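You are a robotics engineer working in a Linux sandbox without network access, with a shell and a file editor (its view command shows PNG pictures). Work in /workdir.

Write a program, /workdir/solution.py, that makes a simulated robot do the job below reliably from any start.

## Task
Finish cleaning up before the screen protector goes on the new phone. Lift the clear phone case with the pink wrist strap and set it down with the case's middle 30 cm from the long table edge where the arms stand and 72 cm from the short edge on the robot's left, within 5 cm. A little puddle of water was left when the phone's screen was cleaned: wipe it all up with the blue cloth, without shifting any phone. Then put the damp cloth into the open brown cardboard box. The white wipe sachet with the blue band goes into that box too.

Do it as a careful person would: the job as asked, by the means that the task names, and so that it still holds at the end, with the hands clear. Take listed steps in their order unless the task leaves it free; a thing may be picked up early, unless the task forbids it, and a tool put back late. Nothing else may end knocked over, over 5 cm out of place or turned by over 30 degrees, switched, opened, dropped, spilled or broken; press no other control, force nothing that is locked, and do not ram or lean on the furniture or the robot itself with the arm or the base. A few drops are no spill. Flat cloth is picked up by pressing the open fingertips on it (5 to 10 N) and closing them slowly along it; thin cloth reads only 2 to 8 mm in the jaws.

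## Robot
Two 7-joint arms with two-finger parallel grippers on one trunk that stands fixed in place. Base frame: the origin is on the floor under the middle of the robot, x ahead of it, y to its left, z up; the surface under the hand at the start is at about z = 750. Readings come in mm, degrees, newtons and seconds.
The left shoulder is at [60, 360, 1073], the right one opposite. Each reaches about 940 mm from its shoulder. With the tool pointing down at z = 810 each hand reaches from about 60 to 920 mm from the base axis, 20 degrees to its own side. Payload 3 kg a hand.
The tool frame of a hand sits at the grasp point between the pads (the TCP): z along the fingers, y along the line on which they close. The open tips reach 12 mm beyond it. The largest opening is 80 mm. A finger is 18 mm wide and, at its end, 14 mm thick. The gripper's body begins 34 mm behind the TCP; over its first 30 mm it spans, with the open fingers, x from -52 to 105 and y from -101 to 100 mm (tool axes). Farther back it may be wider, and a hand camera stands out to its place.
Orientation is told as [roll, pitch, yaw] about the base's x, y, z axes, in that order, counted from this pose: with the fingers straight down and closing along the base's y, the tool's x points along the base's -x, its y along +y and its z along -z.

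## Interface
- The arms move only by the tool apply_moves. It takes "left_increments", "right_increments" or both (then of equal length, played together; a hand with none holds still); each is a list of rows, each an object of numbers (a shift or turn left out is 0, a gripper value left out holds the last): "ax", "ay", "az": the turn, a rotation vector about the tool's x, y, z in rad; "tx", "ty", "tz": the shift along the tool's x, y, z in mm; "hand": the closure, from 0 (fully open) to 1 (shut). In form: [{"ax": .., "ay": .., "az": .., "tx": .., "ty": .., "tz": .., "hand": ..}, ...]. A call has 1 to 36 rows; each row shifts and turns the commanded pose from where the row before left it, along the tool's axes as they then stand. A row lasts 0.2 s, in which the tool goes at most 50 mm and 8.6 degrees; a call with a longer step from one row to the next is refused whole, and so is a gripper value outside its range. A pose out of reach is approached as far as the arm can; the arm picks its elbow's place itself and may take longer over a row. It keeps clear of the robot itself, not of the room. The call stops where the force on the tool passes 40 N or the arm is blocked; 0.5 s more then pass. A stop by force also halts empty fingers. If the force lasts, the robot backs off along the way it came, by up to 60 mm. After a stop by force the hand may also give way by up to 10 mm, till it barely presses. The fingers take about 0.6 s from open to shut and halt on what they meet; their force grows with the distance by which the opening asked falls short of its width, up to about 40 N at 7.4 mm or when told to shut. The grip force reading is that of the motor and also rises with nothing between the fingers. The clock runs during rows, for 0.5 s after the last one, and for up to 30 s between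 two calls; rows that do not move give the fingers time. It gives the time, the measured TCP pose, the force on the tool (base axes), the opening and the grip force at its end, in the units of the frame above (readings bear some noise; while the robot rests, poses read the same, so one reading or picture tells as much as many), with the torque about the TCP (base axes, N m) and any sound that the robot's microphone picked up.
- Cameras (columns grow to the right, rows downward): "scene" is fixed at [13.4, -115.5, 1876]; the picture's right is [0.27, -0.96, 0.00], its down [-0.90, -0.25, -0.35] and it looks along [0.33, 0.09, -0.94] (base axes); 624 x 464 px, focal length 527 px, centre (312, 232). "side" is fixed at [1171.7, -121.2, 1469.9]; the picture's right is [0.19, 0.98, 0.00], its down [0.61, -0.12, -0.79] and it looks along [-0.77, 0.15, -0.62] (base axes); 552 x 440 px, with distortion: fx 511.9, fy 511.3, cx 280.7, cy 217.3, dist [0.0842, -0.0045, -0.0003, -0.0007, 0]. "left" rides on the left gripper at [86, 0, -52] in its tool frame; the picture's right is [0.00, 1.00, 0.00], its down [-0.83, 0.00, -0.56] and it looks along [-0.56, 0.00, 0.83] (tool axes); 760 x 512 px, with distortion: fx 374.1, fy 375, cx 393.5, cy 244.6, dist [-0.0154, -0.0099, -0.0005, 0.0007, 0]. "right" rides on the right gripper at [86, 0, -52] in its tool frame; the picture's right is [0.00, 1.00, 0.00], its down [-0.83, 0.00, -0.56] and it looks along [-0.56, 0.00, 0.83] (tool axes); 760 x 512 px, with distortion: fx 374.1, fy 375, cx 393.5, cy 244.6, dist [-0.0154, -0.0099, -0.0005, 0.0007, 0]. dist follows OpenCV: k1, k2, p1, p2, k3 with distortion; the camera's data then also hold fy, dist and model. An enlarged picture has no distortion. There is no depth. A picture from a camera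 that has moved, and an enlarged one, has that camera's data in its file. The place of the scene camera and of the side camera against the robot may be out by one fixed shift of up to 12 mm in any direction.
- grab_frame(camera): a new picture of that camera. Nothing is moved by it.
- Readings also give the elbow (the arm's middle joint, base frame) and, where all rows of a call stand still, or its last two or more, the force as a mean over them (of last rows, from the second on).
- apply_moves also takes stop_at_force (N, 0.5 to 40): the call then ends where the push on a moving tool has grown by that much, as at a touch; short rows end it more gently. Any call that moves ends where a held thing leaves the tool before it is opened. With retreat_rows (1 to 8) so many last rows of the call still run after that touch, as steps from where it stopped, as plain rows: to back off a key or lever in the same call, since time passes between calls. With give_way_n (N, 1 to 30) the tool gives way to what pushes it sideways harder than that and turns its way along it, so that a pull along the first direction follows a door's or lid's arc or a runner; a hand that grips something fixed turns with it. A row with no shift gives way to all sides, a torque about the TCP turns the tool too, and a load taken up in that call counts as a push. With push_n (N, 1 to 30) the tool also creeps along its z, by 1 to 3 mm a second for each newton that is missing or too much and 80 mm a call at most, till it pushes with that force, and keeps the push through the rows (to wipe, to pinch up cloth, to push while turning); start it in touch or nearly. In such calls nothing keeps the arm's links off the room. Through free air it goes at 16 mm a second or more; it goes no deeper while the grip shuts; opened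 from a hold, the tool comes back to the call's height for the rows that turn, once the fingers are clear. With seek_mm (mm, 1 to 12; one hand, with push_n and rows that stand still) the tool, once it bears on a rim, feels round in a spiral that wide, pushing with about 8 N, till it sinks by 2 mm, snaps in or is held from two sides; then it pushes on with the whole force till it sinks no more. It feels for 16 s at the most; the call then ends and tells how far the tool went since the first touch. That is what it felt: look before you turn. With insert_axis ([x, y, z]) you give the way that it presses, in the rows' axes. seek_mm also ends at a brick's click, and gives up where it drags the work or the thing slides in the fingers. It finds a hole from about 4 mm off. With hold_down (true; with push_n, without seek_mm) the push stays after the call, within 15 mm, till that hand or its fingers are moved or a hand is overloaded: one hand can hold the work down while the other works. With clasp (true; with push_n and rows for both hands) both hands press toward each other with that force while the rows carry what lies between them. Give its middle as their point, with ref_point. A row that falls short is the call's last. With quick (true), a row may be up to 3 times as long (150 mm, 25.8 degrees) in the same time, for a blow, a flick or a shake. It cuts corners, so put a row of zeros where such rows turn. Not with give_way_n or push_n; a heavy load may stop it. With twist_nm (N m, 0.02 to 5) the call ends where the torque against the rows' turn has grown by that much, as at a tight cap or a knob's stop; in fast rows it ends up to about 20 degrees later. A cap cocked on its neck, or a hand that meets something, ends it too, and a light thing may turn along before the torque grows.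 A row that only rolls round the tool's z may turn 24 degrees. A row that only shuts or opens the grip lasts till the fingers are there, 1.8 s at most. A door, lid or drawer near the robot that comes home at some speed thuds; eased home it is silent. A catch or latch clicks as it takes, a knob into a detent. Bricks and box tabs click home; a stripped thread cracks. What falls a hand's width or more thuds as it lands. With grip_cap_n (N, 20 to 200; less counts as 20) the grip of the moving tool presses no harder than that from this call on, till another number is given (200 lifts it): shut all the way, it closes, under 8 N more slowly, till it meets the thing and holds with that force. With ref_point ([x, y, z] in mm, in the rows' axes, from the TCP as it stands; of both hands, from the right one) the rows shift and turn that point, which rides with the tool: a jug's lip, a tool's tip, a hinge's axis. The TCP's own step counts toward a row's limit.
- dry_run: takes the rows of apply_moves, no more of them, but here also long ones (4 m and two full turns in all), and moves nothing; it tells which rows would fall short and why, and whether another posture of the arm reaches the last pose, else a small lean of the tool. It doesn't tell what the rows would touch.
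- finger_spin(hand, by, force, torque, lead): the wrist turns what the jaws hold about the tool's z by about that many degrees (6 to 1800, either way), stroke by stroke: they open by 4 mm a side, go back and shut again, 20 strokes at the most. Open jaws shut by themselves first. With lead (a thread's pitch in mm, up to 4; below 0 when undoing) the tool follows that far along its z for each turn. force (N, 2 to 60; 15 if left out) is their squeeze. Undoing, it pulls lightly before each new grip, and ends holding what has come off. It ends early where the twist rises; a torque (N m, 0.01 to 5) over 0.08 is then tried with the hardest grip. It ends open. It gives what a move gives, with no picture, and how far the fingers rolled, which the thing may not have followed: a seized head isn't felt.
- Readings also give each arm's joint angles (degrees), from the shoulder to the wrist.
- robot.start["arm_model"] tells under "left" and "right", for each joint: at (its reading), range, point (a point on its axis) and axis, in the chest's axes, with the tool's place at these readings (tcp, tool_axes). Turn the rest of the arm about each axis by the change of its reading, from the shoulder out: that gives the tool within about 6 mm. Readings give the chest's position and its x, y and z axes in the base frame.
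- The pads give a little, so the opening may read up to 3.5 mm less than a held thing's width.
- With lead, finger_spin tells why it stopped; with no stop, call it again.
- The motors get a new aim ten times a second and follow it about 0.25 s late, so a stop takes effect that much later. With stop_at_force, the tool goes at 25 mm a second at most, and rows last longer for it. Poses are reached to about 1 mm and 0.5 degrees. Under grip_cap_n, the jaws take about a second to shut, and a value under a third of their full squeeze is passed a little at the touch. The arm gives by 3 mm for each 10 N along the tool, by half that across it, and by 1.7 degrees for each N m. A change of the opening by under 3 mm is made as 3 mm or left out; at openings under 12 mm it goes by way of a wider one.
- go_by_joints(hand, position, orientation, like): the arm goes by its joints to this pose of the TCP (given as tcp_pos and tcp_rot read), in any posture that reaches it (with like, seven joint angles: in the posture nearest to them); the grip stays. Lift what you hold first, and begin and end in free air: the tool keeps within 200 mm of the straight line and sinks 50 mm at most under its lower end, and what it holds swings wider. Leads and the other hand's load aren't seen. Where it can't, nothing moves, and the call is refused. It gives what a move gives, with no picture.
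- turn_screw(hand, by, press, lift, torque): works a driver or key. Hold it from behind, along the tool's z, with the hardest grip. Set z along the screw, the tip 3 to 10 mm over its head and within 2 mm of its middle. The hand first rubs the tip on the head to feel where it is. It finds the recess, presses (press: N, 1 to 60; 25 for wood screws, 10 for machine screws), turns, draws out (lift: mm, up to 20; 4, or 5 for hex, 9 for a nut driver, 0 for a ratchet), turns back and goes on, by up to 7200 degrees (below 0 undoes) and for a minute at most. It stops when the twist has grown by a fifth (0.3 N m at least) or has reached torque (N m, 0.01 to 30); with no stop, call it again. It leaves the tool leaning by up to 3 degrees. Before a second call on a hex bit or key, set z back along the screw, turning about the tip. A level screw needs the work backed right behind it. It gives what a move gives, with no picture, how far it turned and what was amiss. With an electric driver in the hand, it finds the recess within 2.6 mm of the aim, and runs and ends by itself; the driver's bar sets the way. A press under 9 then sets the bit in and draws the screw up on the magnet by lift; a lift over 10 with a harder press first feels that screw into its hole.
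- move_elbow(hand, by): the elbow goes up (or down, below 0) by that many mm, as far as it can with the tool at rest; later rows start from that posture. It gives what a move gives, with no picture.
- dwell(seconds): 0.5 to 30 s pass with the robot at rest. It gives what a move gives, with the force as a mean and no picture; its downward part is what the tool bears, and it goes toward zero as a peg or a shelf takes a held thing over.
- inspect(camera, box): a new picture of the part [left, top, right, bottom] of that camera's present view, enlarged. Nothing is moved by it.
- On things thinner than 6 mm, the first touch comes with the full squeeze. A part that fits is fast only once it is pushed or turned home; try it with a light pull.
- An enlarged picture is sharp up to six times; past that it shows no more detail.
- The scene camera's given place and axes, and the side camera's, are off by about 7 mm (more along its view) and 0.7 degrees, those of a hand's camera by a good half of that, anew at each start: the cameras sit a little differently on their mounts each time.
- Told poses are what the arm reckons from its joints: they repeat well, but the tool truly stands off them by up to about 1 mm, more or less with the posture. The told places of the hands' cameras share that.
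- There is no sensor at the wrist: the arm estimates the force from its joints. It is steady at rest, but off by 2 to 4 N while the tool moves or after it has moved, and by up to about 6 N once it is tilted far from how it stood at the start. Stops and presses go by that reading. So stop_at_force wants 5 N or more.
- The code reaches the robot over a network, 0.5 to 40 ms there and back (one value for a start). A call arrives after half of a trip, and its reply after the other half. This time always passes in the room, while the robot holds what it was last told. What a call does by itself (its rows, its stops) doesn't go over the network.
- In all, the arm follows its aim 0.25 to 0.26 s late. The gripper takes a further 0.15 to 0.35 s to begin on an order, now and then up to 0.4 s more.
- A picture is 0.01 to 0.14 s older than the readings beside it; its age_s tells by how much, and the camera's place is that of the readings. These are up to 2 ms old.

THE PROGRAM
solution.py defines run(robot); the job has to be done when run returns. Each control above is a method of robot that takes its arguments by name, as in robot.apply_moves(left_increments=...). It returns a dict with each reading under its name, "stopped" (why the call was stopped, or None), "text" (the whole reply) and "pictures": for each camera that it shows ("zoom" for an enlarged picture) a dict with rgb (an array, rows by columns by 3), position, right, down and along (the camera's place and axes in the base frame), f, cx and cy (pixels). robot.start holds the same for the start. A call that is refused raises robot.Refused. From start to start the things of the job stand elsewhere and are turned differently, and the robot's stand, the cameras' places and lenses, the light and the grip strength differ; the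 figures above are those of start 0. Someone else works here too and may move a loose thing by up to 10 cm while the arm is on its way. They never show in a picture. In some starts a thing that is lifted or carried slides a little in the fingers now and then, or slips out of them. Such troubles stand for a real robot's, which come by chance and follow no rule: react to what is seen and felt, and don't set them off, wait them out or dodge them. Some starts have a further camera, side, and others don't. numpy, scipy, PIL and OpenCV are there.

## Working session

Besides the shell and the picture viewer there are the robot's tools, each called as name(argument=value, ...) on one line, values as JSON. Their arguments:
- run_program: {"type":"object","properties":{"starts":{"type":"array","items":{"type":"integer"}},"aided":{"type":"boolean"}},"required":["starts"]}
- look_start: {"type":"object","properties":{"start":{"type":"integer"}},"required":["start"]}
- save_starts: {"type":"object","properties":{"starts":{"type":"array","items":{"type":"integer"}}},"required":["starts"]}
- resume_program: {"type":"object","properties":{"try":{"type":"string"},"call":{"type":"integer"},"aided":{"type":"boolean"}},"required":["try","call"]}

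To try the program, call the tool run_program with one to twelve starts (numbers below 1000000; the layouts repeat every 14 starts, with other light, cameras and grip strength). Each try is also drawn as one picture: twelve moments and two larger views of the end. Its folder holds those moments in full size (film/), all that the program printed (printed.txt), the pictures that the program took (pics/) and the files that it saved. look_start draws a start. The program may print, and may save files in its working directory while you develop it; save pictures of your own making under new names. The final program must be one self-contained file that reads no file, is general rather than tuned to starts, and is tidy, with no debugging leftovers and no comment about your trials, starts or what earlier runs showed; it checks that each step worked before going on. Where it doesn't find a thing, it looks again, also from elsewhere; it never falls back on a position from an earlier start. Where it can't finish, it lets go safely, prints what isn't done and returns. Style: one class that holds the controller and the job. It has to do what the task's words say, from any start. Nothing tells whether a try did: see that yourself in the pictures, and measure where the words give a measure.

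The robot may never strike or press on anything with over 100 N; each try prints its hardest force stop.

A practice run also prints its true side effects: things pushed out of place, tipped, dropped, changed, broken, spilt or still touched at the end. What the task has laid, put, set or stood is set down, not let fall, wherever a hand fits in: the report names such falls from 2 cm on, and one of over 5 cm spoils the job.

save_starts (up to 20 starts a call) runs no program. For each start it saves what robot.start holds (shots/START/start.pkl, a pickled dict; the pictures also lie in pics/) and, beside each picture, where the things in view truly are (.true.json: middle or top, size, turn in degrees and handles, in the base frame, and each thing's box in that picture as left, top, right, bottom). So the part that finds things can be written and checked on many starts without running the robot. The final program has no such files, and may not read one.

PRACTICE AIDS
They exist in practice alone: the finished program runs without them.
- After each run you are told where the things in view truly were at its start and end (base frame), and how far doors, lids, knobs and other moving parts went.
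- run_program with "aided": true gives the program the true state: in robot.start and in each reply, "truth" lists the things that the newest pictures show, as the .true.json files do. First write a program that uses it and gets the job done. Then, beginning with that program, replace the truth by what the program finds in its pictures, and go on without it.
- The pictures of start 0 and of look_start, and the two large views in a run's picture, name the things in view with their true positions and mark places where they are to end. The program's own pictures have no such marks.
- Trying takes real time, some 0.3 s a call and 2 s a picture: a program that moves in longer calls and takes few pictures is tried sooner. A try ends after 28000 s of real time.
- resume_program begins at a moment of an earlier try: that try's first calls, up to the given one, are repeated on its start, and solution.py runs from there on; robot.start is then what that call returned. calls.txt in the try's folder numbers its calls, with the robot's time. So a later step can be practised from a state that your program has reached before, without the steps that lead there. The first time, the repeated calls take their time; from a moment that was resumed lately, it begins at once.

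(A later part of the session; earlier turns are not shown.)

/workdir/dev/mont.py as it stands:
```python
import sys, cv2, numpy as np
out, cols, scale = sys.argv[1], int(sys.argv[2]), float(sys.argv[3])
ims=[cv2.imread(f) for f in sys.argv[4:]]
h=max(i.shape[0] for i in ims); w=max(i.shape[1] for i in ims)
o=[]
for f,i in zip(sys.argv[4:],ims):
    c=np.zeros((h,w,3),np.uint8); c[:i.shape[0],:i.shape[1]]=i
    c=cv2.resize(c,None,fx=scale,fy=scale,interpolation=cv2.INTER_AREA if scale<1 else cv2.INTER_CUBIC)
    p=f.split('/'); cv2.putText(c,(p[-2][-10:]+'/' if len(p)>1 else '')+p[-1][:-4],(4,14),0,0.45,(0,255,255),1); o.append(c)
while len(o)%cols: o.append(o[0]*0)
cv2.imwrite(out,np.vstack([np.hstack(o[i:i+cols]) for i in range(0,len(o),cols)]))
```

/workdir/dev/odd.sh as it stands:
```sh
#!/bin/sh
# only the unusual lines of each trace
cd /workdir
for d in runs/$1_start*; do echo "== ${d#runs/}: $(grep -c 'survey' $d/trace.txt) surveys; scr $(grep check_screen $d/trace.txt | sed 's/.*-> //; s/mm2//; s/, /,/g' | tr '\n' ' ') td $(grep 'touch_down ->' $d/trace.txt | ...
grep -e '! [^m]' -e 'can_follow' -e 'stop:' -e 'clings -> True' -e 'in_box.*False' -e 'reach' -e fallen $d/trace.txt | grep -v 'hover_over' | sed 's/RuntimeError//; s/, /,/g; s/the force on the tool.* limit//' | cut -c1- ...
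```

run_program(starts=[400,402,403,408,409,411,412,401,404,405,406,407])

```text
start 400: the program ran to its end; ended at 273 s after 131 calls; force stops 0; side effects: none; picture: runs/040_start400/film.png
truly, at the start (base frame, mm): clear phone case middle [572.0, 234.0, 758.0], turned -133.0 degrees; clear middle patch top [500.0, -370.0, 750.0], turned -90.0 degrees; wet wipe sachet middle [291.0, -172.0, 751.0], turned 104.0 degrees; open cardboard box middle [542.0, -120.0, 815.0], turned -177.0 degrees; microfibre cloth middle [344.0, 218.0, 751.0], its own corners [[262.0, 289.0, 751.0], [274.0, 141.0, 751.0], [421.0, 149.0, 751.0], [409.0, 296.0, 751.0]], 100% lying open; paper sleeve middle [534.0, 269.0, 752.0]; screen protector middle [536.0, 254.0, 751.0], turned -170.0 degrees; backing film middle [540.0, 255.0, 751.0], turned -170.0 degrees; felt squeegee middle [760.0, -285.0, 753.0], turned -78.0 degrees; strap collar middle [647.0, 158.0, 756.0], turned to -0.8 degrees (shut -95.0, open 95.0); wrist strap middle [643.0, 103.0, 754.0]; card holder middle [462.0, -557.0, 752.0], turned -92.0 degrees
truly, at the end (base frame, mm): clear phone case middle [500.0, -370.0, 756.0], turned -130.0 degrees; clear middle patch top [500.0, -370.0, 750.0], turned -90.0 degrees; wet wipe sachet middle [542.0, -115.0, 780.0], turned 127.0 degrees; open cardboard box middle [542.0, -120.0, 815.0], turned -178.0 degrees; microfibre cloth middle [540.0, -116.0, 764.0], its own corners [[573.0, -64.0, 757.0], [495.0, -81.0, 757.0], [476.0, -142.0, 757.0], [608.0, -148.0, 756.0]], 40% lying open; circle card middle [400.0, -603.0, 750.0], turned -90.0 degrees; clear wrapper middle [433.0, -683.0, 752.0]; star card middle [360.0, -613.0, 751.0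], turned -90.0 degrees; triangle card middle [420.0, -581.0, 751.0], turned -54.0 degrees; card holder middle [462.0, -557.0, 752.0], turned -92.0 degrees; trapezium card middle [336.0, -591.0, 750.0], turned -85.0 degrees; square card middle [300.0, -708.0, 750.0], turned -80.0 degrees
truly, parts that move: strap collar turns from -95 (shut) to 95 (open) degrees: -0.8 at the start, -4.6 to 95 on the way, -0.2 at the end; strap ring turns from -55 (shut) to 105 (open) degrees: 0.1 at the start, -22.6 to 22.5 on the way, 22.5 at the end; new phone volume down key slides from 0 (shut) to 1 (open) mm: -0 at the start, -0 to -0 on the way, -0 at the end; new phone volume up key slides from 0 (shut) to 1 (open) mm: -0 at the start, -0 to -0 on the way, -0 at the end; new phone power key slides from 0 (shut) to 1 (open) mm: -0 at the start, -0 to -0 on the way, -0 at the end
All done.
table [201.0, 350.0, 0.0] clock 273.1

start 402: the program ran to its end; ended at 374 s after 175 calls; force stops 0; side effects: none; picture: runs/040_start402/film.png
truly, at the start (base frame, mm): clear phone case middle [622.0, 284.0, 758.0], turned -133.0 degrees; clear middle patch top [550.0, -320.0, 750.0], turned -90.0 degrees; wet wipe sachet middle [277.0, 91.0, 751.0], turned 80.0 degrees; open cardboard box middle [513.0, -101.0, 815.0], turned 175.0 degrees; microfibre cloth middle [394.0, 268.0, 751.0], its own corners [[312.0, 339.0, 751.0], [324.0, 191.0, 751.0], [471.0, 199.0, 751.0], [459.0, 346.0, 751.0]], 100% lying open; paper sleeve middle [584.0, 319.0, 752.0]; screen protector middle [586.0, 304.0, 751.0], turned -170.0 degrees; backing film middle [590.0, 305.0, 751.0], turned -170.0 degrees; new phone volume up key middle [498.0, 62.0, 756.0], slid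 to -0.0 (shut 0.0, open 1.0); new phone volume down key middle [483.0, 62.0, 756.0], slid to -0.0 (shut 0.0, open 1.0)
truly, at the end (base frame, mm): clear phone case middle [527.0, -314.0, 756.0], turned 120.0 degrees; clear middle patch top [550.0, -320.0, 750.0], turned -90.0 degrees; wet wipe sachet middle [515.0, -101.0, 775.0], turned 29.0 degrees; open cardboard box middle [513.0, -101.0, 815.0], turned 175.0 degrees; microfibre cloth middle [506.0, -94.0, 765.0], its own corners [[585.0, -88.0, 757.0], [452.0, -65.0, 757.0], [440.0, -106.0, 757.0], [543.0, -78.0, 757.0]], 32% lying open; clear wrapper middle [483.0, -633.0, 752.0]; star card middle [410.0, -563.0, 751.0], turned -90.0 degrees; square card middle [350.0, -658.0, 750.0], turned -80.0 degrees; circle card middle [450.0, -553.0, 750.0], turned -90.0 degrees; trapezium card middle [386.0, -541.0, 750.0], turned -85.0 degrees; triangle card middle [470.0, -531.0, 751.0], turned -54.0 degrees; card holder middle [512.0, -507.0, 752.0], turned -92.0 degrees; spare card holder middle [531.0, -741.0, 751.0], turned 97.0 degrees
truly, parts that move: new phone volume up key slides from 0 (shut) to 1 (open) mm: -0 at the start, -0 to -0 on the way, -0 at the end; new phone volume down key slides from 0 (shut) to 1 (open) mm: -0 at the start, -0 to -0 on the way, -0 at the end; strap ring turns from -55 (shut) to 105 (open) degrees: 0.1 at the start, -4.6 to 77 on the way, 40.9 at the end; strap collar turns from -95 (shut) to 95 (open) degrees: -0.8 at the start, -6.4 to 95 on the way, 0.1 at the end; new phone power key slides from 0 (shut) to 1 (open) mm: -0 at the start, -0 to -0 on the way, -0 at the end
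All done.
table [251.7, 407.8, -0.5] clock 374.4

start 403: the program ran to its end; ended at 346 s after 166 calls; force stops 0; side effects: none; picture: runs/040_start403/film.png
truly, at the start (base frame, mm): clear phone case middle [622.0, 234.0, 758.0], turned -133.0 degrees; clear middle patch top [550.0, -370.0, 750.0], turned -90.0 degrees; wet wipe sachet middle [465.0, -164.0, 751.0], turned 124.0 degrees; open cardboard box middle [623.0, -120.0, 815.0], turned -90.0 degrees; microfibre cloth middle [394.0, 218.0, 751.0], its own corners [[312.0, 289.0, 751.0], [324.0, 141.0, 751.0], [471.0, 149.0, 751.0], [459.0, 296.0, 751.0]], 100% lying open; screen protector middle [586.0, 254.0, 751.0], turned -170.0 degrees; backing film middle [590.0, 255.0, 751.0], turned -170.0 degrees; paper sleeve middle [584.0, 269.0, 752.0]; strap collar middle [697.0, 158.0, 756.0], turned to -0.8 degrees (shut -95.0, open 95.0); new phone middle [450.0, 50.0, 755.0], turned -90.0 degrees; wrist strap middle [693.0, 103.0, 754.0]
truly, at the end (base frame, mm): clear phone case middle [549.0, -370.0, 756.0], turned 90.0 degrees; clear middle patch top [550.0, -370.0, 750.0], turned -90.0 degrees; wet wipe sachet middle [617.0, -123.0, 774.0], turned 89.0 degrees; open cardboard box middle [623.0, -120.0, 815.0], turned -90.0 degrees; microfibre cloth middle [630.0, -129.0, 765.0], its own corners [[594.0, -93.0, 756.0], [589.0, -178.0, 757.0], [655.0, -194.0, 758.0], [615.0, -60.0, 758.0]], 36% lying open; star card middle [410.0, -613.0, 751.0], turned -90.0 degrees; trapezium card middle [386.0, -591.0, 750.0], turned -85.0 degrees; circle card middle [450.0, -603.0, 750.0], turned -90.0 degrees; triangle card middle [470.0, -581.0, 751.0], turned -54.0 degrees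; clear wrapper middle [483.0, -683.0, 752.0]; square card middle [350.0, -708.0, 750.0], turned -80.0 degrees; card holder middle [512.0, -557.0, 752.0], turned -92.0 degrees
truly, parts that move: strap collar turns from -95 (shut) to 95 (open) degrees: -0.8 at the start, -3.8 to 94.7 on the way, 0 at the end; strap ring turns from -55 (shut) to 105 (open) degrees: 0.1 at the start, -0.2 to 74 on the way, 36.5 at the end; new phone volume up key slides from 0 (shut) to 1 (open) mm: -0 at the start, -0 to -0 on the way, -0 at the end; new phone volume down key slides from 0 (shut) to 1 (open) mm: -0 at the start, -0 to -0 on the way, -0 at the end; new phone power key slides from 0 (shut) to 1 (open) mm: -0 at the start, -0 to -0 on the way, -0 at the end
All done.
table [251.7, 351.4, -0.2] clock 345.5

start 408: the program ran to its end; ended at 558 s after 293 calls; force stops 0; side effects: none; picture: runs/040_start408/film.png
truly, at the start (base frame, mm): clear phone case middle [572.0, 234.0, 758.0], turned -133.0 degrees; clear middle patch top [500.0, -370.0, 750.0], turned -90.0 degrees; wet wipe sachet middle [335.0, -318.0, 751.0], turned -86.0 degrees; open cardboard box middle [536.0, -150.0, 815.0], turned -175.0 degrees; microfibre cloth middle [344.0, 218.0, 751.0], its own corners [[262.0, 288.0, 751.0], [274.0, 141.0, 751.0], [421.0, 149.0, 751.0], [409.0, 296.0, 751.0]], 100% lying open; strap collar middle [647.0, 158.0, 756.0], turned to -0.8 degrees (shut -95.0, open 95.0); felt squeegee middle [759.0, -285.0, 753.0], turned -78.0 degrees; wrist strap middle [643.0, 103.0, 754.0]; blue phone middle [800.0, 225.0, 755.0], turned -9.0 degrees; silicone phone case middle [800.0, 225.0, 755.0], turned -9.0 degrees; screen protector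 middle [536.0, 254.0, 751.0], turned -170.0 degrees; backing film middle [540.0, 255.0, 751.0], turned -170.0 degrees; paper sleeve middle [534.0, 269.0, 752.0]; dry wipe sachet middle [835.0, 55.0, 751.0], turned -100.0 degrees; card holder middle [461.0, -557.0, 752.0], turned -92.0 degrees; fitting tray middle [785.0, -120.0, 756.0], turned -2.0 degrees
truly, at the end (base frame, mm): clear phone case middle [507.0, -377.0, 756.0], turned -110.0 degrees; clear middle patch top [500.0, -370.0, 750.0], turned -90.0 degrees; wet wipe sachet middle [527.0, -155.0, 778.0], turned -85.0 degrees; open cardboard box middle [536.0, -150.0, 815.0], turned -175.0 degrees; microfibre cloth middle [546.0, -146.0, 764.0], its own corners [[589.0, -80.0, 757.0], [476.0, -138.0, 757.0], [508.0, -182.0, 757.0], [611.0, -147.0, 757.0]], 40% lying open; circle card middle [400.0, -603.0, 750.0], turned -90.0 degrees; clear wrapper middle [433.0, -683.0, 752.0]; star card middle [359.0, -613.0, 751.0], turned -90.0 degrees; triangle card middle [419.0, -581.0, 751.0], turned -54.0 degrees; card holder middle [461.0, -557.0, 752.0], turned -92.0 degrees; trapezium card middle [336.0, -591.0, 750.0], turned -86.0 degrees; square card middle [300.0, -708.0, 750.0], turned -80.0 degrees
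truly, parts that move: strap collar turns from -95 (shut) to 95 (open) degrees: -0.8 at the start, -4.6 to 92.9 on the way, -0.1 at the end; strap ring turns from -55 (shut) to 105 (open) degrees: 0.1 at the start, -24 to 21.7 on the way, 21.3 at the end; new phone volume up key slides from 0 (shut) to 1 (open) mm: -0 at the start, -0 to -0 on the way, -0 at the end; new phone volume down key slides from 0 (shut) to 1 (open) mm: -0 at the start, -0 to -0 on the way, -0 at the end; new phone power key slides from 0 (shut) to 1 (open) mm: -0 at the start, -0 to -0 on the way, -0 at the end
Trouble: the case slipped out of the fingers
Trouble: the left hand does not reach its aim
Trouble: the sachet has been moved
Trouble: the right hand does not reach its aim
Trouble: the sachet slipped out of the fingers
While recovering: the left hand does not reach its aim
Trouble: the sachet slipped out of the fingers
All done.
table [201.6, 340.8, 0.5] clock 557.5

start 409: the program ran to its end; ended at 338 s after 165 calls; force stops 0; side effects: none; picture: runs/040_start409/film.png
truly, at the start (base frame, mm): clear phone case middle [622.0, 284.0, 758.0], turned -133.0 degrees; clear middle patch top [550.0, -320.0, 750.0], turned -90.0 degrees; wet wipe sachet middle [316.0, -48.0, 751.0], turned -140.0 degrees; open cardboard box middle [601.0, -104.0, 815.0], turned 7.0 degrees; microfibre cloth middle [394.0, 268.0, 751.0], its own corners [[312.0, 338.0, 751.0], [324.0, 191.0, 751.0], [471.0, 199.0, 751.0], [459.0, 346.0, 751.0]], 100% lying open; paper sleeve middle [584.0, 319.0, 752.0]; screen protector middle [586.0, 304.0, 751.0], turned -170.0 degrees; backing film middle [590.0, 305.0, 751.0], turned -170.0 degrees; new phone middle [450.0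, 100.0, 755.0], turned -90.0 degrees; strap ring middle [690.0, 225.0, 756.0], turned to 0.1 degrees (shut -55.0, open 105.0); strap collar middle [697.0, 208.0, 756.0], turned to -0.8 degrees (shut -95.0, open 95.0); felt squeegee middle [809.0, -235.0, 753.0], turned -78.0 degrees
truly, at the end (base frame, mm): clear phone case middle [538.0, -314.0, 756.0], turned 110.0 degrees; clear middle patch top [550.0, -320.0, 750.0], turned -90.0 degrees; wet wipe sachet middle [601.0, -99.0, 780.0], turned -118.0 degrees; open cardboard box middle [601.0, -104.0, 815.0], turned 7.0 degrees; microfibre cloth middle [610.0, -103.0, 765.0], its own corners [[616.0, -47.0, 761.0], [563.0, -75.0, 757.0], [551.0, -142.0, 757.0], [674.0, -99.0, 760.0]], 35% lying open; clear wrapper middle [483.0, -633.0, 752.0]; star card middle [409.0, -563.0, 751.0], turned -90.0 degrees; square card middle [350.0, -658.0, 750.0], turned -80.0 degrees; circle card middle [450.0, -553.0, 750.0], turned -90.0 degrees; trapezium card middle [386.0, -541.0, 750.0], turned -86.0 degrees; triangle card middle [469.0, -531.0, 751.0], turned -54.0 degrees; card holder middle [511.0, -507.0, 752.0], turned -92.0 degrees; spare card holder middle [531.0, -741.0, 751.0], turned 96.0 degrees
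truly, parts that move: strap ring turns from -55 (shut) to 105 (open) degrees: 0.1 at the start, -1 to 78.1 on the way, 39 at the end; strap collar turns from -95 (shut) to 95 (open) degrees: -0.8 at the start, -7.3 to 95 on the way, 0.1 at the end; new phone volume up key slides from 0 (shut) to 1 (open) mm: -0 at the start, -0 to -0 on the way, -0 at the end; new phone volume down key slides from 0 (shut) to 1 (open) mm: -0 at the start, -0 to -0 on the way, -0 at the end; new phone power key slides from 0 (shut) to 1 (open) mm: -0 at the start, -0 to -0 on the way, -0 at the end
All done.
table [252.6, 401.8, -0.5] clock 338.3

start 411: the program ran to its end; ended at 303 s after 139 calls; force stops 0; side effects: none; picture: runs/040_start411/film.png
truly, at the start (base frame, mm): clear phone case middle [622.0, 334.0, 758.0], turned -133.0 degrees; clear middle patch top [550.0, -270.0, 750.0], turned -90.0 degrees; wet wipe sachet middle [362.0, -218.0, 751.0], turned 89.0 degrees; open cardboard box middle [661.0, 21.0, 815.0], turned -93.0 degrees; microfibre cloth middle [394.0, 318.0, 751.0], its own corners [[312.0, 388.0, 751.0], [324.0, 241.0, 751.0], [471.0, 249.0, 751.0], [459.0, 396.0, 751.0]], 100% lying open; felt squeegee middle [809.0, -185.0, 753.0], turned -78.0 degrees; paper sleeve middle [584.0, 369.0, 752.0]; screen protector middle [586.0, 354.0, 751.0], turned -170.0 degrees; backing film middle [590.0, 355.0, 751.0], turned -170.0 degrees; new phone middle [450.0, 150.0, 755.0], turned -90.0 degrees; new phone volume up key middle [498.0, 112.0, 756.0], slid to -0.0 (shut 0.0, open 1.0); fitting tray middle [835.0, -20.0, 756.0], turned -2.0 degrees
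truly, at the end (base frame, mm): clear phone case middle [545.0, -273.0, 756.0], turned 30.0 degrees; clear middle patch top [550.0, -270.0, 750.0], turned -90.0 degrees; wet wipe sachet middle [657.0, 24.0, 782.0], turned 117.0 degrees; open cardboard box middle [661.0, 21.0, 815.0], turned -93.0 degrees; microfibre cloth middle [657.0, 17.0, 765.0], its own corners [[612.0, 19.0, 757.0], [645.0, -45.0, 758.0], [683.0, -46.0, 757.0], [686.0, 87.0, 756.0]], 38% lying open; square card middle [350.0, -608.0, 750.0], turned -80.0 degrees; clear wrapper middle [483.0, -583.0, 752.0]; star card middle [409.0, -513.0, 751.0], turned -90.0 degrees; circle card middle [450.0, -503.0, 750.0], turned -90.0 degrees; spare card holder middle [531.0, -691.0, 751.0], turned 96.0 degrees; trapezium card middle [386.0, -491.0, 750.0], turned -86.0 degrees; triangle card middle [469.0, -481.0, 751.0], turned -54.0 degrees
truly, parts that move: new phone volume up key slides from 0 (shut) to 1 (open) mm: -0 at the start, -0 to -0 on the way, -0 at the end; strap collar turns from -95 (shut) to 95 (open) degrees: -0.8 at the start, -1.3 to 95 on the way, -0.3 at the end; strap ring turns from -55 (shut) to 105 (open) degrees: 0.1 at the start, -15.5 to 32.8 on the way, 32.8 at the end; new phone volume down key slides from 0 (shut) to 1 (open) mm: -0 at the start, -0 to -0 on the way, -0 at the end; new phone power key slides from 0 (shut) to 1 (open) mm: -0 at the start, -0 to -0 on the way, -0 at the end
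All done.
table [247.9, 448.4, -0.2] clock 303.2

start 412: the program ran to its end; ended at 338 s after 160 calls; force stops 0; side effects: none; picture: runs/040_start412/film.png
truly, at the start (base frame, mm): clear phone case middle [572.0, 334.0, 758.0], turned -133.0 degrees; clear middle patch top [500.0, -270.0, 750.0], turned -90.0 degrees; wet wipe sachet middle [348.0, -186.0, 751.0], turned -109.0 degrees; open cardboard box middle [561.0, -24.0, 815.0], turned -12.0 degrees; microfibre cloth middle [344.0, 318.0, 751.0], its own corners [[262.0, 389.0, 751.0], [274.0, 241.0, 751.0], [421.0, 249.0, 751.0], [409.0, 396.0, 751.0]], 100% lying open; screen protector middle [536.0, 354.0, 751.0], turned -170.0 degrees; backing film middle [540.0, 355.0, 751.0], turned -170.0 degrees; paper sleeve middle [534.0, 369.0, 752.0]; strap collar middle [647.0, 258.0, 756.0], turned to -0.8 degrees (shut -95.0, open 95.0); wrist strap middle [643.0, 203.0, 754.0]
truly, at the end (base frame, mm): clear phone case middle [500.0, -289.0, 756.0], turned -60.0 degrees; clear middle patch top [500.0, -270.0, 750.0], turned -90.0 degrees; wet wipe sachet middle [564.0, -19.0, 776.0], turned -67.0 degrees; open cardboard box middle [561.0, -24.0, 815.0], turned -12.0 degrees; microfibre cloth middle [558.0, -22.0, 765.0], its own corners [[624.0, -42.0, 756.0], [495.0, 1.0, 759.0], [482.0, -22.0, 757.0], [614.0, -50.0, 760.0]], 35% lying open; clear wrapper middle [433.0, -583.0, 752.0]; spare card holder middle [481.0, -691.0, 751.0], turned 97.0 degrees; square card middle [300.0, -608.0, 750.0], turned -80.0 degrees; star card middle [360.0, -513.0, 751.0], turned -90.0 degrees; circle card middle [400.0, -503.0, 750.0], turned -90.0 degrees; triangle card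 middle [420.0, -481.0, 751.0], turned -54.0 degrees; trapezium card middle [336.0, -491.0, 750.0], turned -85.0 degrees
truly, parts that move: strap collar turns from -95 (shut) to 95 (open) degrees: -0.8 at the start, -1.1 to 94.4 on the way, 0.1 at the end; strap ring turns from -55 (shut) to 105 (open) degrees: 0.1 at the start, 0.1 to 35 on the way, 35 at the end; new phone volume down key slides from 0 (shut) to 1 (open) mm: -0 at the start, -0 to -0 on the way, -0 at the end; new phone volume up key slides from 0 (shut) to 1 (open) mm: -0 at the start, -0 to -0 on the way, -0 at the end; new phone power key slides from 0 (shut) to 1 (open) mm: -0 at the start, -0 to -0 on the way, -0 at the end
Trouble: the sachet is no longer under the hand
Trouble: the sachet is no longer under the hand
All done.
table [202.8, 456.8, -0.8] clock 338.4

start 401: the program ran to its end; ended at 298 s after 146 calls; force stops 0; side effects: none; picture: runs/040_start401/film.png
truly, at the start (base frame, mm): clear phone case middle [572.0, 234.0, 758.0], turned -133.0 degrees; clear middle patch top [500.0, -370.0, 750.0], turned -90.0 degrees; wet wipe sachet middle [431.0, -66.0, 751.0], turned -8.0 degrees; open cardboard box middle [573.0, -120.0, 815.0], turned -90.0 degrees; microfibre cloth middle [344.0, 218.0, 751.0], its own corners [[262.0, 288.0, 751.0], [274.0, 141.0, 751.0], [421.0, 149.0, 751.0], [409.0, 296.0, 751.0]], 100% lying open; strap collar middle [647.0, 158.0, 756.0], turned to -0.8 degrees (shut -95.0, open 95.0); wrist strap middle [643.0, 103.0, 754.0]; blue phone middle [800.0, 225.0, 755.0], turned -9.0 degrees; screen protector middle [536.0, 254.0, 751.0], turned -170.0 degrees; backing film middle [540.0, 255.0, 751.0], turned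 -170.0 degrees; paper sleeve middle [534.0, 269.0, 752.0]; silicone phone case middle [800.0, 225.0, 755.0], turned -9.0 degrees
truly, at the end (base frame, mm): clear phone case middle [505.0, -368.0, 756.0], turned -100.0 degrees; clear middle patch top [500.0, -370.0, 750.0], turned -90.0 degrees; wet wipe sachet middle [563.0, -121.0, 775.0], turned -34.0 degrees; open cardboard box middle [573.0, -120.0, 815.0], turned -90.0 degrees; microfibre cloth middle [573.0, -116.0, 765.0], its own corners [[533.0, -57.0, 757.0], [525.0, -138.0, 759.0], [578.0, -181.0, 762.0], [579.0, -47.0, 757.0]], 39% lying open; circle card middle [400.0, -603.0, 750.0], turned -90.0 degrees; clear wrapper middle [433.0, -683.0, 752.0]; triangle card middle [419.0, -581.0, 751.0], turned -54.0 degrees; star card middle [359.0, -613.0, 751.0], turned -90.0 degrees; card holder middle [461.0, -557.0, 752.0], turned -92.0 degrees; trapezium card middle [336.0, -591.0, 750.0], turned -86.0 degrees; square card middle [300.0, -708.0, 750.0], turned -80.0 degrees
truly, parts that move: strap collar turns from -95 (shut) to 95 (open) degrees: -0.8 at the start, -3.2 to 95 on the way, 0.1 at the end; strap ring turns from -55 (shut) to 105 (open) degrees: 0.1 at the start, -2.5 to 76 on the way, 36.3 at the end; new phone volume up key slides from 0 (shut) to 1 (open) mm: -0 at the start, -0 to -0 on the way, -0 at the end; new phone volume down key slides from 0 (shut) to 1 (open) mm: -0 at the start, -0 to -0 on the way, -0 at the end; new phone power key slides from 0 (shut) to 1 (open) mm: -0 at the start, -0 to -0 on the way, -0 at the end
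All done.
table [204.7, 353.6, -0.2] clock 297.7

start 404: the program ran to its end; ended at 339 s after 158 calls; force stops 0; side effects: none; picture: runs/040_start404/film.png
truly, at the start (base frame, mm): clear phone case middle [622.0, 234.0, 758.0], turned -133.0 degrees; clear middle patch top [550.0, -370.0, 750.0], turned -90.0 degrees; wet wipe sachet middle [376.0, -163.0, 751.0], turned -157.0 degrees; open cardboard box middle [595.0, -132.0, 815.0], turned -88.0 degrees; microfibre cloth middle [394.0, 218.0, 751.0], its own corners [[312.0, 289.0, 751.0], [324.0, 141.0, 751.0], [471.0, 149.0, 751.0], [459.0, 296.0, 751.0]], 100% lying open; screen protector middle [586.0, 254.0, 751.0], turned -170.0 degrees; backing film middle [590.0, 255.0, 751.0], turned -170.0 degrees; paper sleeve middle [584.0, 269.0, 752.0]; strap ring middle [690.0, 175.0, 756.0], turned to 0.1 degrees (shut -55.0, open 105.0); strap collar middle [697.0, 158.0, 756.0], turned to -0.8 degrees (shut -95.0, open 95.0); felt squeegee middle [810.0, -285.0, 753.0], turned -78.0 degrees; new phone middle [450.0, 50.0, 755.0], turned -90.0 degrees; wrist strap middle [693.0, 103.0, 754.0]; new phone volume up key middle [498.0, 12.0, 756.0], slid to -0.0 (shut 0.0, open 1.0); new phone volume down key middle [483.0, 12.0, 756.0], slid to -0.0 (shut 0.0, open 1.0); card holder middle [512.0, -557.0, 752.0], turned -92.0 degrees
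truly, at the end (base frame, mm): clear phone case middle [555.0, -372.0, 756.0], turned 110.0 degrees; clear middle patch top [550.0, -370.0, 750.0], turned -90.0 degrees; wet wipe sachet middle [579.0, -131.0, 782.0], turned -67.0 degrees; open cardboard box middle [595.0, -132.0, 815.0], turned -88.0 degrees; microfibre cloth middle [593.0, -150.0, 767.0], its own corners [[585.0, -79.0, 757.0], [578.0, -204.0, 758.0], [604.0, -206.0, 757.0], [618.0, -99.0, 761.0]], 36% lying open; star card middle [410.0, -613.0, 751.0], turned -90.0 degrees; trapezium card middle [386.0, -591.0, 750.0], turned -85.0 degrees; circle card middle [450.0, -603.0, 750.0], turned -90.0 degrees; triangle card middle [470.0, -581.0, 751.0], turned -54.0 degrees; clear wrapper middle [483.0, -683.0, 752.0]; square card middle [350.0, -708.0, 750.0], turned -80.0 degrees; card holder middle [512.0, -557.0, 752.0], turned -92.0 degrees
truly, parts that move: strap ring turns from -55 (shut) to 105 (open) degrees: 0.1 at the start, 0.1 to 58.7 on the way, 35.1 at the end; strap collar turns from -95 (shut) to 95 (open) degrees: -0.8 at the start, -1.4 to 93.5 on the way, 0.1 at the end; new phone volume up key slides from 0 (shut) to 1 (open) mm: -0 at the start, -0 to -0 on the way, -0 at the end; new phone volume down key slides from 0 (shut) to 1 (open) mm: -0 at the start, -0 to -0 on the way, -0 at the end; new phone power key slides from 0 (shut) to 1 (open) mm: -0 at the start, -0 to -0 on the way, -0 at the end
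Trouble: the sachet slipped out of the fingers
All done.
table [252.3, 347.6, 0.2] clock 338.7

start 405: the program ran to its end; ended at 304 s after 154 calls; force stops 0; side effects: none; picture: runs/040_start405/film.png
truly, at the start (base frame, mm): clear phone case middle [622.0, 334.0, 758.0], turned -133.0 degrees; clear middle patch top [550.0, -270.0, 750.0], turned -90.0 degrees; wet wipe sachet middle [363.0, -49.0, 751.0], turned 151.0 degrees; open cardboard box middle [623.0, -20.0, 815.0], turned -90.0 degrees; microfibre cloth middle [394.0, 318.0, 751.0], its own corners [[312.0, 388.0, 751.0], [324.0, 241.0, 751.0], [471.0, 249.0, 751.0], [459.0, 396.0, 751.0]], 100% lying open; paper sleeve middle [584.0, 369.0, 752.0]; screen protector middle [586.0, 354.0, 751.0], turned -170.0 degrees; backing film middle [590.0, 355.0, 751.0], turned -170.0 degrees; strap ring middle [690.0, 275.0, 756.0], turned to 0.1 degrees (shut -55.0, open 105.0); strap collar middle [697.0, 258.0, 756.0], turned to -0.8 degrees (shut -95.0, open 95.0); wrist strap middle [693.0, 203.0, 754.0]; felt squeegee middle [809.0, -185.0, 753.0], turned -78.0 degrees; new phone middle [450.0, 150.0, 755.0], turned -90.0 degrees; silicone phone case middle [850.0, 325.0, 755.0], turned -9.0 degrees; blue phone middle [850.0, 325.0, 755.0], turned -9.0 degrees; fitting tray middle [835.0, -20.0, 756.0], turned -2.0 degrees
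truly, at the end (base frame, mm): clear phone case middle [556.0, -279.0, 756.0], turned 120.0 degrees; clear middle patch top [550.0, -270.0, 750.0], turned -90.0 degrees; wet wipe sachet middle [608.0, -18.0, 775.0], turned 172.0 degrees; open cardboard box middle [623.0, -20.0, 815.0], turned -90.0 degrees; microfibre cloth middle [626.0, -17.0, 765.0], its own corners [[576.0, 38.0, 758.0], [615.0, -78.0, 757.0], [664.0, -81.0, 757.0], [663.0, 35.0, 759.0]], 41% lying open; square card middle [350.0, -608.0, 750.0], turned -80.0 degrees; clear wrapper middle [483.0, -583.0, 752.0]; star card middle [409.0, -513.0, 751.0], turned -90.0 degrees; spare card holder middle [531.0, -691.0, 751.0], turned 96.0 degrees; circle card middle [450.0, -503.0, 750.0], turned -90.0 degrees; trapezium card middle [386.0, -491.0, 750.0], turned -86.0 degrees; triangle card middle [469.0, -481.0, 751.0], turned -54.0 degrees
truly, parts that move: strap ring turns from -55 (shut) to 105 (open) degrees: 0.1 at the start, -4.3 to 77.6 on the way, 39.8 at the end; strap collar turns from -95 (shut) to 95 (open) degrees: -0.8 at the start, -7 to 95 on the way, 0.1 at the end; new phone volume up key slides from 0 (shut) to 1 (open) mm: -0 at the start, -0 to -0 on the way, -0 at the end; new phone volume down key slides from 0 (shut) to 1 (open) mm: -0 at the start, -0 to -0 on the way, -0 at the end; new phone power key slides from 0 (shut) to 1 (open) mm: -0 at the start, -0 to -0 on the way, -0 at the end
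Trouble: the sachet has been moved
All done.
table [256.0, 441.0, 0.0] clock 303.9

start 406: the program ran to its end; ended at 319 s after 154 calls; force stops 0; side effects: none; picture: runs/040_start406/film.png
truly, at the start (base frame, mm): clear phone case middle [572.0, 334.0, 758.0], turned -133.0 degrees; clear middle patch top [500.0, -270.0, 750.0], turned -90.0 degrees; wet wipe sachet middle [282.0, -119.0, 751.0], turned -116.0 degrees; open cardboard box middle [573.0, -20.0, 815.0], turned -90.0 degrees; microfibre cloth middle [344.0, 318.0, 751.0], its own corners [[262.0, 389.0, 751.0], [274.0, 241.0, 751.0], [421.0, 249.0, 751.0], [409.0, 396.0, 751.0]], 100% lying open; felt squeegee middle [760.0, -185.0, 753.0], turned -78.0 degrees; paper sleeve middle [534.0, 369.0, 752.0]; screen protector middle [536.0, 354.0, 751.0], turned -170.0 degrees; backing film middle [540.0, 355.0, 751.0], turned -170.0 degrees; fitting tray middle [785.0, -20.0, 756.0], turned -2.0 degrees; new phone volume up key middle [448.0, 112.0, 756.0], slid to -0.0 (shut 0.0, open 1.0); new phone middle [400.0, 150.0, 755.0], turned -90.0 degrees; strap ring middle [640.0, 275.0, 756.0], turned to 0.1 degrees (shut -55.0, open 105.0); strap collar middle [647.0, 258.0, 756.0], turned to -0.8 degrees (shut -95.0, open 95.0)
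truly, at the end (base frame, mm): clear phone case middle [499.0, -270.0, 756.0], turned 90.0 degrees; clear middle patch top [500.0, -270.0, 750.0], turned -90.0 degrees; wet wipe sachet middle [557.0, -19.0, 774.0], turned -61.0 degrees; open cardboard box middle [573.0, -20.0, 815.0], turned -90.0 degrees; microfibre cloth middle [569.0, -11.0, 765.0], its own corners [[526.0, 58.0, 757.0], [514.0, -40.0, 757.0], [558.0, -75.0, 757.0], [589.0, 51.0, 757.0]], 41% lying open; clear wrapper middle [433.0, -583.0, 752.0]; spare card holder middle [481.0, -691.0, 751.0], turned 97.0 degrees; square card middle [300.0, -608.0, 750.0], turned -80.0 degrees; star card middle [360.0, -513.0, 751.0], turned -90.0 degrees; circle card middle [400.0, -503.0, 750.0], turned -90.0 degrees; triangle card middle [420.0, -481.0, 751.0], turned -54.0 degrees; trapezium card middle [336.0, -491.0, 750.0], turned -85.0 degrees
truly, parts that move: new phone volume up key slides from 0 (shut) to 1 (open) mm: -0 at the start, -0 to -0 on the way, -0 at the end; strap ring turns from -55 (shut) to 105 (open) degrees: 0.1 at the start, -3.3 to 76.2 on the way, 42.7 at the end; strap collar turns from -95 (shut) to 95 (open) degrees: -0.8 at the start, -1.8 to 94.9 on the way, 0.1 at the end; new phone volume down key slides from 0 (shut) to 1 (open) mm: -0 at the start, -0 to -0 on the way, -0 at the end; new phone power key slides from 0 (shut) to 1 (open) mm: -0 at the start, -0 to -0 on the way, -0 at the end
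Trouble: the sachet has been moved
All done.
table [206.9, 453.2, -0.5] clock 318.6

start 407: the program ran to its end; ended at 287 s after 135 calls; force stops 0; side effects: none; picture: runs/040_start407/film.png
truly, at the start (base frame, mm): clear phone case middle [572.0, 234.0, 758.0], turned -133.0 degrees; clear middle patch top [500.0, -370.0, 750.0], turned -90.0 degrees; wet wipe sachet middle [259.0, -184.0, 751.0], turned 93.0 degrees; open cardboard box middle [573.0, -120.0, 815.0], turned -90.0 degrees; microfibre cloth middle [344.0, 218.0, 751.0], its own corners [[262.0, 288.0, 751.0], [274.0, 141.0, 751.0], [421.0, 149.0, 751.0], [409.0, 296.0, 751.0]], 100% lying open; screen protector middle [536.0, 254.0, 751.0], turned -170.0 degrees; backing film middle [540.0, 255.0, 751.0], turned -170.0 degrees; paper sleeve middle [534.0, 269.0, 752.0]; new phone middle [400.0, 50.0, 755.0], turned -90.0 degrees; new phone volume up key middle [448.0, 12.0, 756.0], slid to -0.0 (shut 0.0, open 1.0); strap collar middle [647.0, 158.0, 756.0], turned to -0.8 degrees (shut -95.0, open 95.0); new phone volume down key middle [433.0, 12.0, 756.0], slid to -0.0 (shut 0.0, open 1.0); wrist strap middle [643.0, 103.0, 754.0]; new phone power key middle [412.0, 12.0, 756.0], slid to -0.0 (shut 0.0, open 1.0)
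truly, at the end (base frame, mm): clear phone case middle [497.0, -381.0, 756.0], turned -150.0 degrees; clear middle patch top [500.0, -370.0, 750.0], turned -90.0 degrees; wet wipe sachet middle [572.0, -121.0, 782.0], turned 123.0 degrees; open cardboard box middle [573.0, -120.0, 815.0], turned -90.0 degrees; microfibre cloth middle [565.0, -107.0, 766.0], its own corners [[545.0, -105.0, 756.0], [527.0, -128.0, 756.0], [547.0, -148.0, 758.0], [567.0, -53.0, 761.0]], 35% lying open; circle card middle [400.0, -603.0, 750.0], turned -90.0 degrees; clear wrapper middle [433.0, -683.0, 752.0]; triangle card middle [419.0, -581.0, 751.0], turned -54.0 degrees; star card middle [359.0, -613.0, 751.0], turned -90.0 degrees; card holder middle [461.0, -557.0, 752.0], turned -92.0 degrees; trapezium card middle [336.0, -591.0, 750.0], turned -86.0 degrees; square card middle [300.0, -708.0, 750.0], turned -80.0 degrees
truly, parts that move: new phone volume up key slides from 0 (shut) to 1 (open) mm: -0 at the start, -0 to -0 on the way, -0 at the end; strap collar turns from -95 (shut) to 95 (open) degrees: -0.8 at the start, -5.6 to 95 on the way, 0.1 at the end; new phone volume down key slides from 0 (shut) to 1 (open) mm: -0 at the start, -0 to -0 on the way, -0 at the end; new phone power key slides from 0 (shut) to 1 (open) mm: -0 at the start, -0 to -0 on the way, -0 at the end; strap ring turns from -55 (shut) to 105 (open) degrees: 0.1 at the start, 0.1 to 76.6 on the way, 38.3 at the end
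All done.
table [203.4, 342.2, -0.5] clock 287.4
```

```bash
cd /workdir; cp solution.py dev/solution_040.py; dev/odd.sh 040; python3 dev/mont.py view/m1.png 4 0.75 runs/040_start*/final.png; cat runs/040_start408/trace.txt | cut -c1-260
```

```text
== 040_start400: 1 surveys; scr 2422 [398.6,50.6,-1.2]  0 [398.6,50.6,-1.2]   td 763.1 763.1 763.2 773.8 763.1  open 1.1 2.5 49.0 
== 040_start401: 1 surveys; scr 2463 [399.6,51.8,-0.0]  0 [398.6,47.8,-0.0]   td 763.3 763.4 763.7 772.9 767.2 762.4  open 1.2 2.4 54.1 
== 040_start402: 1 surveys; scr 2406 [449.8,99.7,0.6]  541 [447.8,99.7,-0.0]  24 [448.8,99.7,-0.0]  0 [448.8,99.7,-0.0]   td 764.4 764.4 764.2 774.6 775.2 774.1 762.8  open 1.1 2.3 54.0 
== 040_start403: 1 surveys; scr 2057 [448.9,37.9,-6.8]  0 [448.9,45.9,0.6]   td 762.5 763.8 764.0 765.3 763.7 773.0 766.8 762.3  open 1.2 1.2 2.3 49.1 
== 040_start404: 1 surveys; scr 2354 [447.8,51.5,-0.0]  0 [445.8,51.5,-0.0]   td 763.9 769.2 763.4 765.1 763.2 772.9 762.1  open 1.3 1.3 2.5 49.1 
306 ! play ('the sachet slipped out of the fingers') {'left': ([586.0,-131.4,911.4],0.0),'right': ([408.0,-629.0,1171.3],80.0)}
323 has_fallen_in(sachet) -> True
== 040_start405: 1 surveys; scr 2525 [452.4,149.9,-0.0]  0 [449.4,149.9,-0.0]   td 764.4 765.1 764.4 774.0 762.3  open 1.0 2.2 54.0 
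235 ! hover ('the sachet has been moved') 
== 040_start406: 1 surveys; scr 2322 [399.2,156.1,-0.6]  0 [401.2,148.1,0.6]   td 765.1 766.5 763.9 773.4 763.5  open 1.3 2.2 54.2 
245 ! hover ('the sachet has been moved') 
== 040_start407: 1 surveys; scr 2348 [402.2,56.0,-0.0]  0 [400.2,46.0,-0.0]   td 763.1 764.2 763.6 773.9 762.8  open 1.1 2.4 49.1 
== 040_start408: 1 surveys; scr 1967 [400.1,56.0,0.6]  0 [399.1,50.0,1.2]   td 762.4 762.7 764.0 763.6 776.7 762.0 766.9 767.0 764.6 762.2 762.0  open 1.1 1.1 6.7 54.0 54.0 54.0 
62 ! play ('the case slipped out of the fingers') {'left': ([409.9,630.5,1168.2],79.9),'right': ([579.2,175.1,794.0],0.0)}
304 ! move ('the left hand does not reach its aim') 
328 has_fallen_in(sachet) -> False
340 ! hover ('the sachet has been moved') 
356 has_fallen_in(sachet) -> False
358 can_follow(right) -> False
358 can_follow(right) -> False
386 can_follow(left) -> False
386 can_follow(left) -> False
386 can_follow(left) -> False
386 can_follow(left) -> False
386 can_follow(left) -> False
386 can_follow(left) -> False
386 can_follow(left) -> False
386 can_follow(left) -> False
386 can_follow(left) -> False
386 can_follow(left) -> False
386 can_follow(left) -> False
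386 can_follow(left) -> False
386 can_follow(left) -> False
386 can_follow(left) -> False
386 can_follow(left) -> False
386 can_follow(left) -> False
386 can_follow(left) -> False
412 ! move ('the right hand does not reach its aim') 
412 ! find ('the right hand does not reach its aim') 
420 has_fallen_in(sachet) -> False
425 can_follow(left) -> False
480 ! play ('the sachet slipped out of the fingers') {'left': ([279.4,-338.4,782.1],8.5),'right': ([411.3,-629.3,1169.5],79.9)}
486 ! move ('the left hand does not reach its aim') 
495 has_fallen_in(sachet) -> False
501 can_follow(left) -> False
527 ! play ('the sachet slipped out of the fingers') {'left': ([536.4,-143.5,909.9],9.2),'right': ([411.6,-629.4,1171.6],79.9)}
541 has_fallen_in(sachet) -> True
== 040_start409: 1 surveys; scr 2758 [449.0,97.1,-0.0]  128 [467.0,100.1,-6.4]  0 [450.0,97.1,-0.0]   td 762.8 763.3 763.7 774.2 774.9 762.4  open 1.0 2.3 49.1 
== 040_start411: 1 surveys; scr 2450 [448.6,148.9,0.0]  0 [449.6,148.9,0.6]   td 764.7 765.9 763.6 775.5 762.5  open 1.4 7.8 49.1 
== 040_start412: 1 surveys; scr 2507 [400.2,152.9,0.6]  0 [400.2,152.9,0.6]   td 764.2 764.7 763.6 774.0 762.0  open 1.3 2.2 49.0 
13 see_box -> [540.0, -145.0, 6.0] was None
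16 see_box -> [539.0, -144.0, 5.5] was [540.0, -145.0, 6.0]
16 survey((case,phone,cloth,sachet)) -> None
36 calibrate(left) -> pic err [-6.5, -1.5]
36 find(case) -> ([571.6, 234.5, -42.8],pic)
42 plan_case (right,[45.0, -39.5],180,[507.9, -376.6, -20.0])
48 hover(right,case) -> [570.6, 235.5, -42.8]
57 touch_down -> 762.4 F[0.0, -0.4, 2.1] z762.4
    J [36, 60, 15, 72, -17, 49, -83]
59 take(right,case) -> None open 1.1
62 ! play RuntimeError('the case slipped out of the fingers') {'left': ([409.9, 630.5, 1168.2], 79.9), 'right': ([579.2, 175.1, 794.0], 0.0)}
62 ! move RuntimeError('the case slipped out of the fingers') 
     at [579.2, 175.1, 794.0] [0.2, 0.3, 137.1] aim ((578.8,175.2,794.8)) J [35, 58, 15, 73, -17, 52, -83] 
77 find(case) -> ([570.2, 233.1, -42.2],pic)
84 plan_case (right,[45.0, -39.5],180,[507.9, -376.6, -20.0])
92 hover(right,case) -> [569.2, 234.1, -42.2]
101 touch_down -> 762.7 F[0.8, 0.2, 1.4] z762.7
    J [35, 60, 15, 72, -17, 49, -84]
103 take(right,case) -> None open 1.1
129 touch_down -> 764.0 F[0.1, -1.1, 2.2] z764.0
145 calibrate(right) -> pic err [1.0, 2.0]
145 find(case) -> ([507.9, -375.6, -20.0],pic)
154 find(phone) -> ([401.1, 50.0, 0.6],pic)
156 find(cloth) -> ([344.0, 217.6, 3.4],pic)
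162 workable ('right', '([344.0, 217.6, 762.0],93.4,0.0)', '([344.0, 217.6, 762.0],93.4,0.0)')
168 hover(right,cloth) -> [343.2, 217.1, 1.3]
176 touch_down -> 763.6 F[-0.6, 0.7, 3.1] z763.6
182 press -> None F[-1.0, -0.3, 7.1] z763.5
    J [-73, -59, 132, 100, 58, 49, -62]
195 take(right,cloth) -> None open 6.7
204 check_screen -> 1967mm2 [400.1, 56.0, 0.6] 
204 plan_sweep -> (150.6,n=15) x -63..45
218 touch_down -> 776.7 F[0.7, 0.0, 1.9] z776.7
263 check_screen -> 0mm2 [399.1, 50.0, 1.2] 
266 see_box -> [547.0, -148.0, 5.5] was [539.0, -144.0, 5.5]
    J [-85, -34, 108, 129, 44, 49, -12]
268 hover_over_box -> None [539.0, -144.0, 5.5]
276 cloth_clings -> False
277 see_box -> [537.0, -144.0, 5.5] was [539.0, -144.0, 5.5]
277 shows_in_box(cloth) -> True
280 find(sachet) -> ([335.5, -316.9, 4.5],pic)
283 workable ('left', '((335.5,-316.9,762.0),184.5,0.0)', '((335.5,-316.9,910.0),184.5,0.0)')
290 hover(left,sachet) -> [336.5, -317.9, 4.5]
296 touch_down -> 762.0 F[0.8, 0.6, 1.2] z762.0
    J [56, 58, 16, 77, -19, 48, -98]
298 take(left,sachet) -> None open 54.0
304 ! move RuntimeError('the left hand does not reach its aim') 
     at [329.1, -318.0, 797.1] [0.1, 27.9, -175.6] aim ((335.5,-316.9,910.0),184.5) J [74, 51, -1, 84, -38, 45, -75] 4]
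right_elbow: [57.0, -314.9, 1396.0]
left joints allow a turn about the tool's z of: [140.0, -40.0]
chest position: [0.0, 0.0, 1072.9]
chest axes: [[1.0, 0.0, 0.0], [0.0, 1.0, 0.0], [0.0, 0.0, 1.0]]
328 has_fallen_in(sachet) -> False
330 find(sachet) -> ([335.1, -316.5, 4.5],pic)
333 workable ('left', '((335.1,-316.5,762.0),184.5,0.0)', '((335.1,-316.5,910.0),184.5,0.0)')
340 ! hover RuntimeError('the sachet has been moved') 
356 has_fallen_in(sachet) -> False
358 find(sachet) -> ([314.1, -396.5, -3.0],pic)
358 workable None
358 can_follow(right) -> False
358 can_follow(right) -> False
358 workable ('right', '([312.3, -391.5, 767.0],110,-16)', '([312.3, -361.5, 767.0],110,-16)')
367 hover(right,sachet) -> [315.1, -399.5, -3.0]
372 touch_down -> 766.9 F[0.6, -0.1, 2.0] z766.9
382 find(sachet) -> ([316.1, -366.5, -3.0],pic)
386 can_follow(left) -> False
386 workable None
386 can_follow(left) -> False
386 can_follow(left) -> False
386 can_follow(left) -> False
386 can_follow(left) -> False
386 can_follow(left) -> False
386 can_follow(left) -> False
386 can_follow(left) -> False
386 can_follow(left) -> False
386 can_follow(left) -> False
386 can_follow(left) -> False
386 can_follow(left) -> False
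386 can_follow(left) -> False
386 can_follow(left) -> False
386 can_follow(left) -> False
386 can_follow(left) -> False
386 can_follow(left) -> False
386 workable ('right', '([311.1, -364.7, 767.0],160,-16)', '([281.1, -364.7, 767.0],160,-16)')
395 hover(right,sachet) -> [317.1, -366.5, -3.0]
401 touch_down -> 767.0 F[-0.5, -0.3, 1.0] z767.0
412 ! move RuntimeError('the right hand does not reach its aim') 
     at [296.1, -365.0, 933.5] [0.9, -3.7, 118.5] aim ((328.3,-366.5,949.2),0,34.0,45.0,80.0) J [119, 99, -108, 174, 72, 104, -173] rt by 1.0 mm and 8.0 degrees)
right joints allow a turn about the tool's z of: [290.0, -30.0]
chest position: [0.1, -0.1, 1073.1]
chest axes: [[1.0, 0.0, -0.0001], [0.0, 1.0, 0.0], [0.0001, 0.0, 1.0]]
412 ! find RuntimeError('the right hand does not reach its aim') 
420 has_fallen_in(sachet) -> False
421 find(sachet) -> ([285.1, -366.5, -3.0],pic)
425 can_follow(left) -> False
425 workable None
425 workable ('left', '([285.1, -366.5, 765.0],-120,0)', '([285.1, -336.5, 765.0],-120,0)')
435 hover(left,sachet) -> [286.1, -366.5, -1.5]
442 touch_down -> 764.6 F[1.7, 0.8, 0.7] z764.6
456 find(sachet) -> ([286.1, -337.5, -1.5],pic)
459 workable ('left', '((286.1,-337.5,762.0),178.5,0.0)', '((286.1,-337.5,910.0),178.5,0.0)')
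467 hover(left,sachet) -> [287.1, -339.5, -1.5]
473 touch_down -> 762.2 F[1.6, 1.6, 1.8] z762.2
    J [62, 59, 14, 76, -16, 48, -102]
474 take(left,sachet) -> None open 54.0
480 ! play RuntimeError('the sachet slipped out of the fingers') {'left': ([279.4, -338.4, 782.1], 8.5), 'right': ([411.3, -629.3, 1169.5], 79.9)}
480 ! move RuntimeError('the sachet slipped out of the fingers') 
     at [279.4, -338.4, 782.1] [0.0, 30.5, 178.5] aim ((279.7,-339.6,784.5)) J [82, 54, -7, 83, -38, 42, -75] 
486 ! move RuntimeError('the left hand does not reach its aim') 
     at [279.3, -338.2, 806.5] [0.0, 30.5, 178.5] aim ((279.4,-338.2,925.0)) J [82, 51, -6, 85, -37, 44, -76] 0]
right_elbow: [-17.0, -415.1, 1386.0]
left joints allow a turn about the tool's z of: [50.0, 0.0]
chest position: [-0.0, -0.1, 1073.1]
chest axes: [[1.0, 0.0, 0.0], [0.0, 1.0, 0.0], [0.0, 0.0, 1.0]]
495 has_fallen_in(sachet) -> False
497 find(sachet) -> ([285.4, -339.4, 1.5],pic)
501 can_follow(left) -> False
501 workable ('left', '((285.4,-339.4,762.0),1.5,0.0)', '((285.4,-339.4,910.0),1.5,0.0)')
508 hover(left,sachet) -> [286.4, -341.4, 3.0]
514 touch_down -> 762.0 F[0.6, 0.2, 0.1] z762.0
    J [52, 62, 28, 74, -32, 51, 90]
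516 take(left,sachet) -> None open 54.0
527 ! play RuntimeError('the sachet slipped out of the fingers') {'left': ([536.4, -143.5, 909.9], 9.2), 'right': ([411.6, -629.4, 1171.6], 79.9)}
527 ! move RuntimeError('the sachet slipped out of the fingers') 
     at [536.4, -143.5, 909.9] [-0.1, 0.2, 5.7] aim ((537.0,-144.0,910.0),5.5,0.0,30.0,None) J [21, 40, 32, 91, -24, 56, 66] 
527 ! hover_over_box RuntimeError('the sachet slipped out of the fingers') 
541 see_box -> [538.0, -144.0, 5.5] was [537.0, -144.0, 5.5]
541 shows_in_box(sachet) -> True
541 has_fallen_in(sachet) -> True
544 find(case) -> ([507.9, -375.6, -20.0],pic)
```

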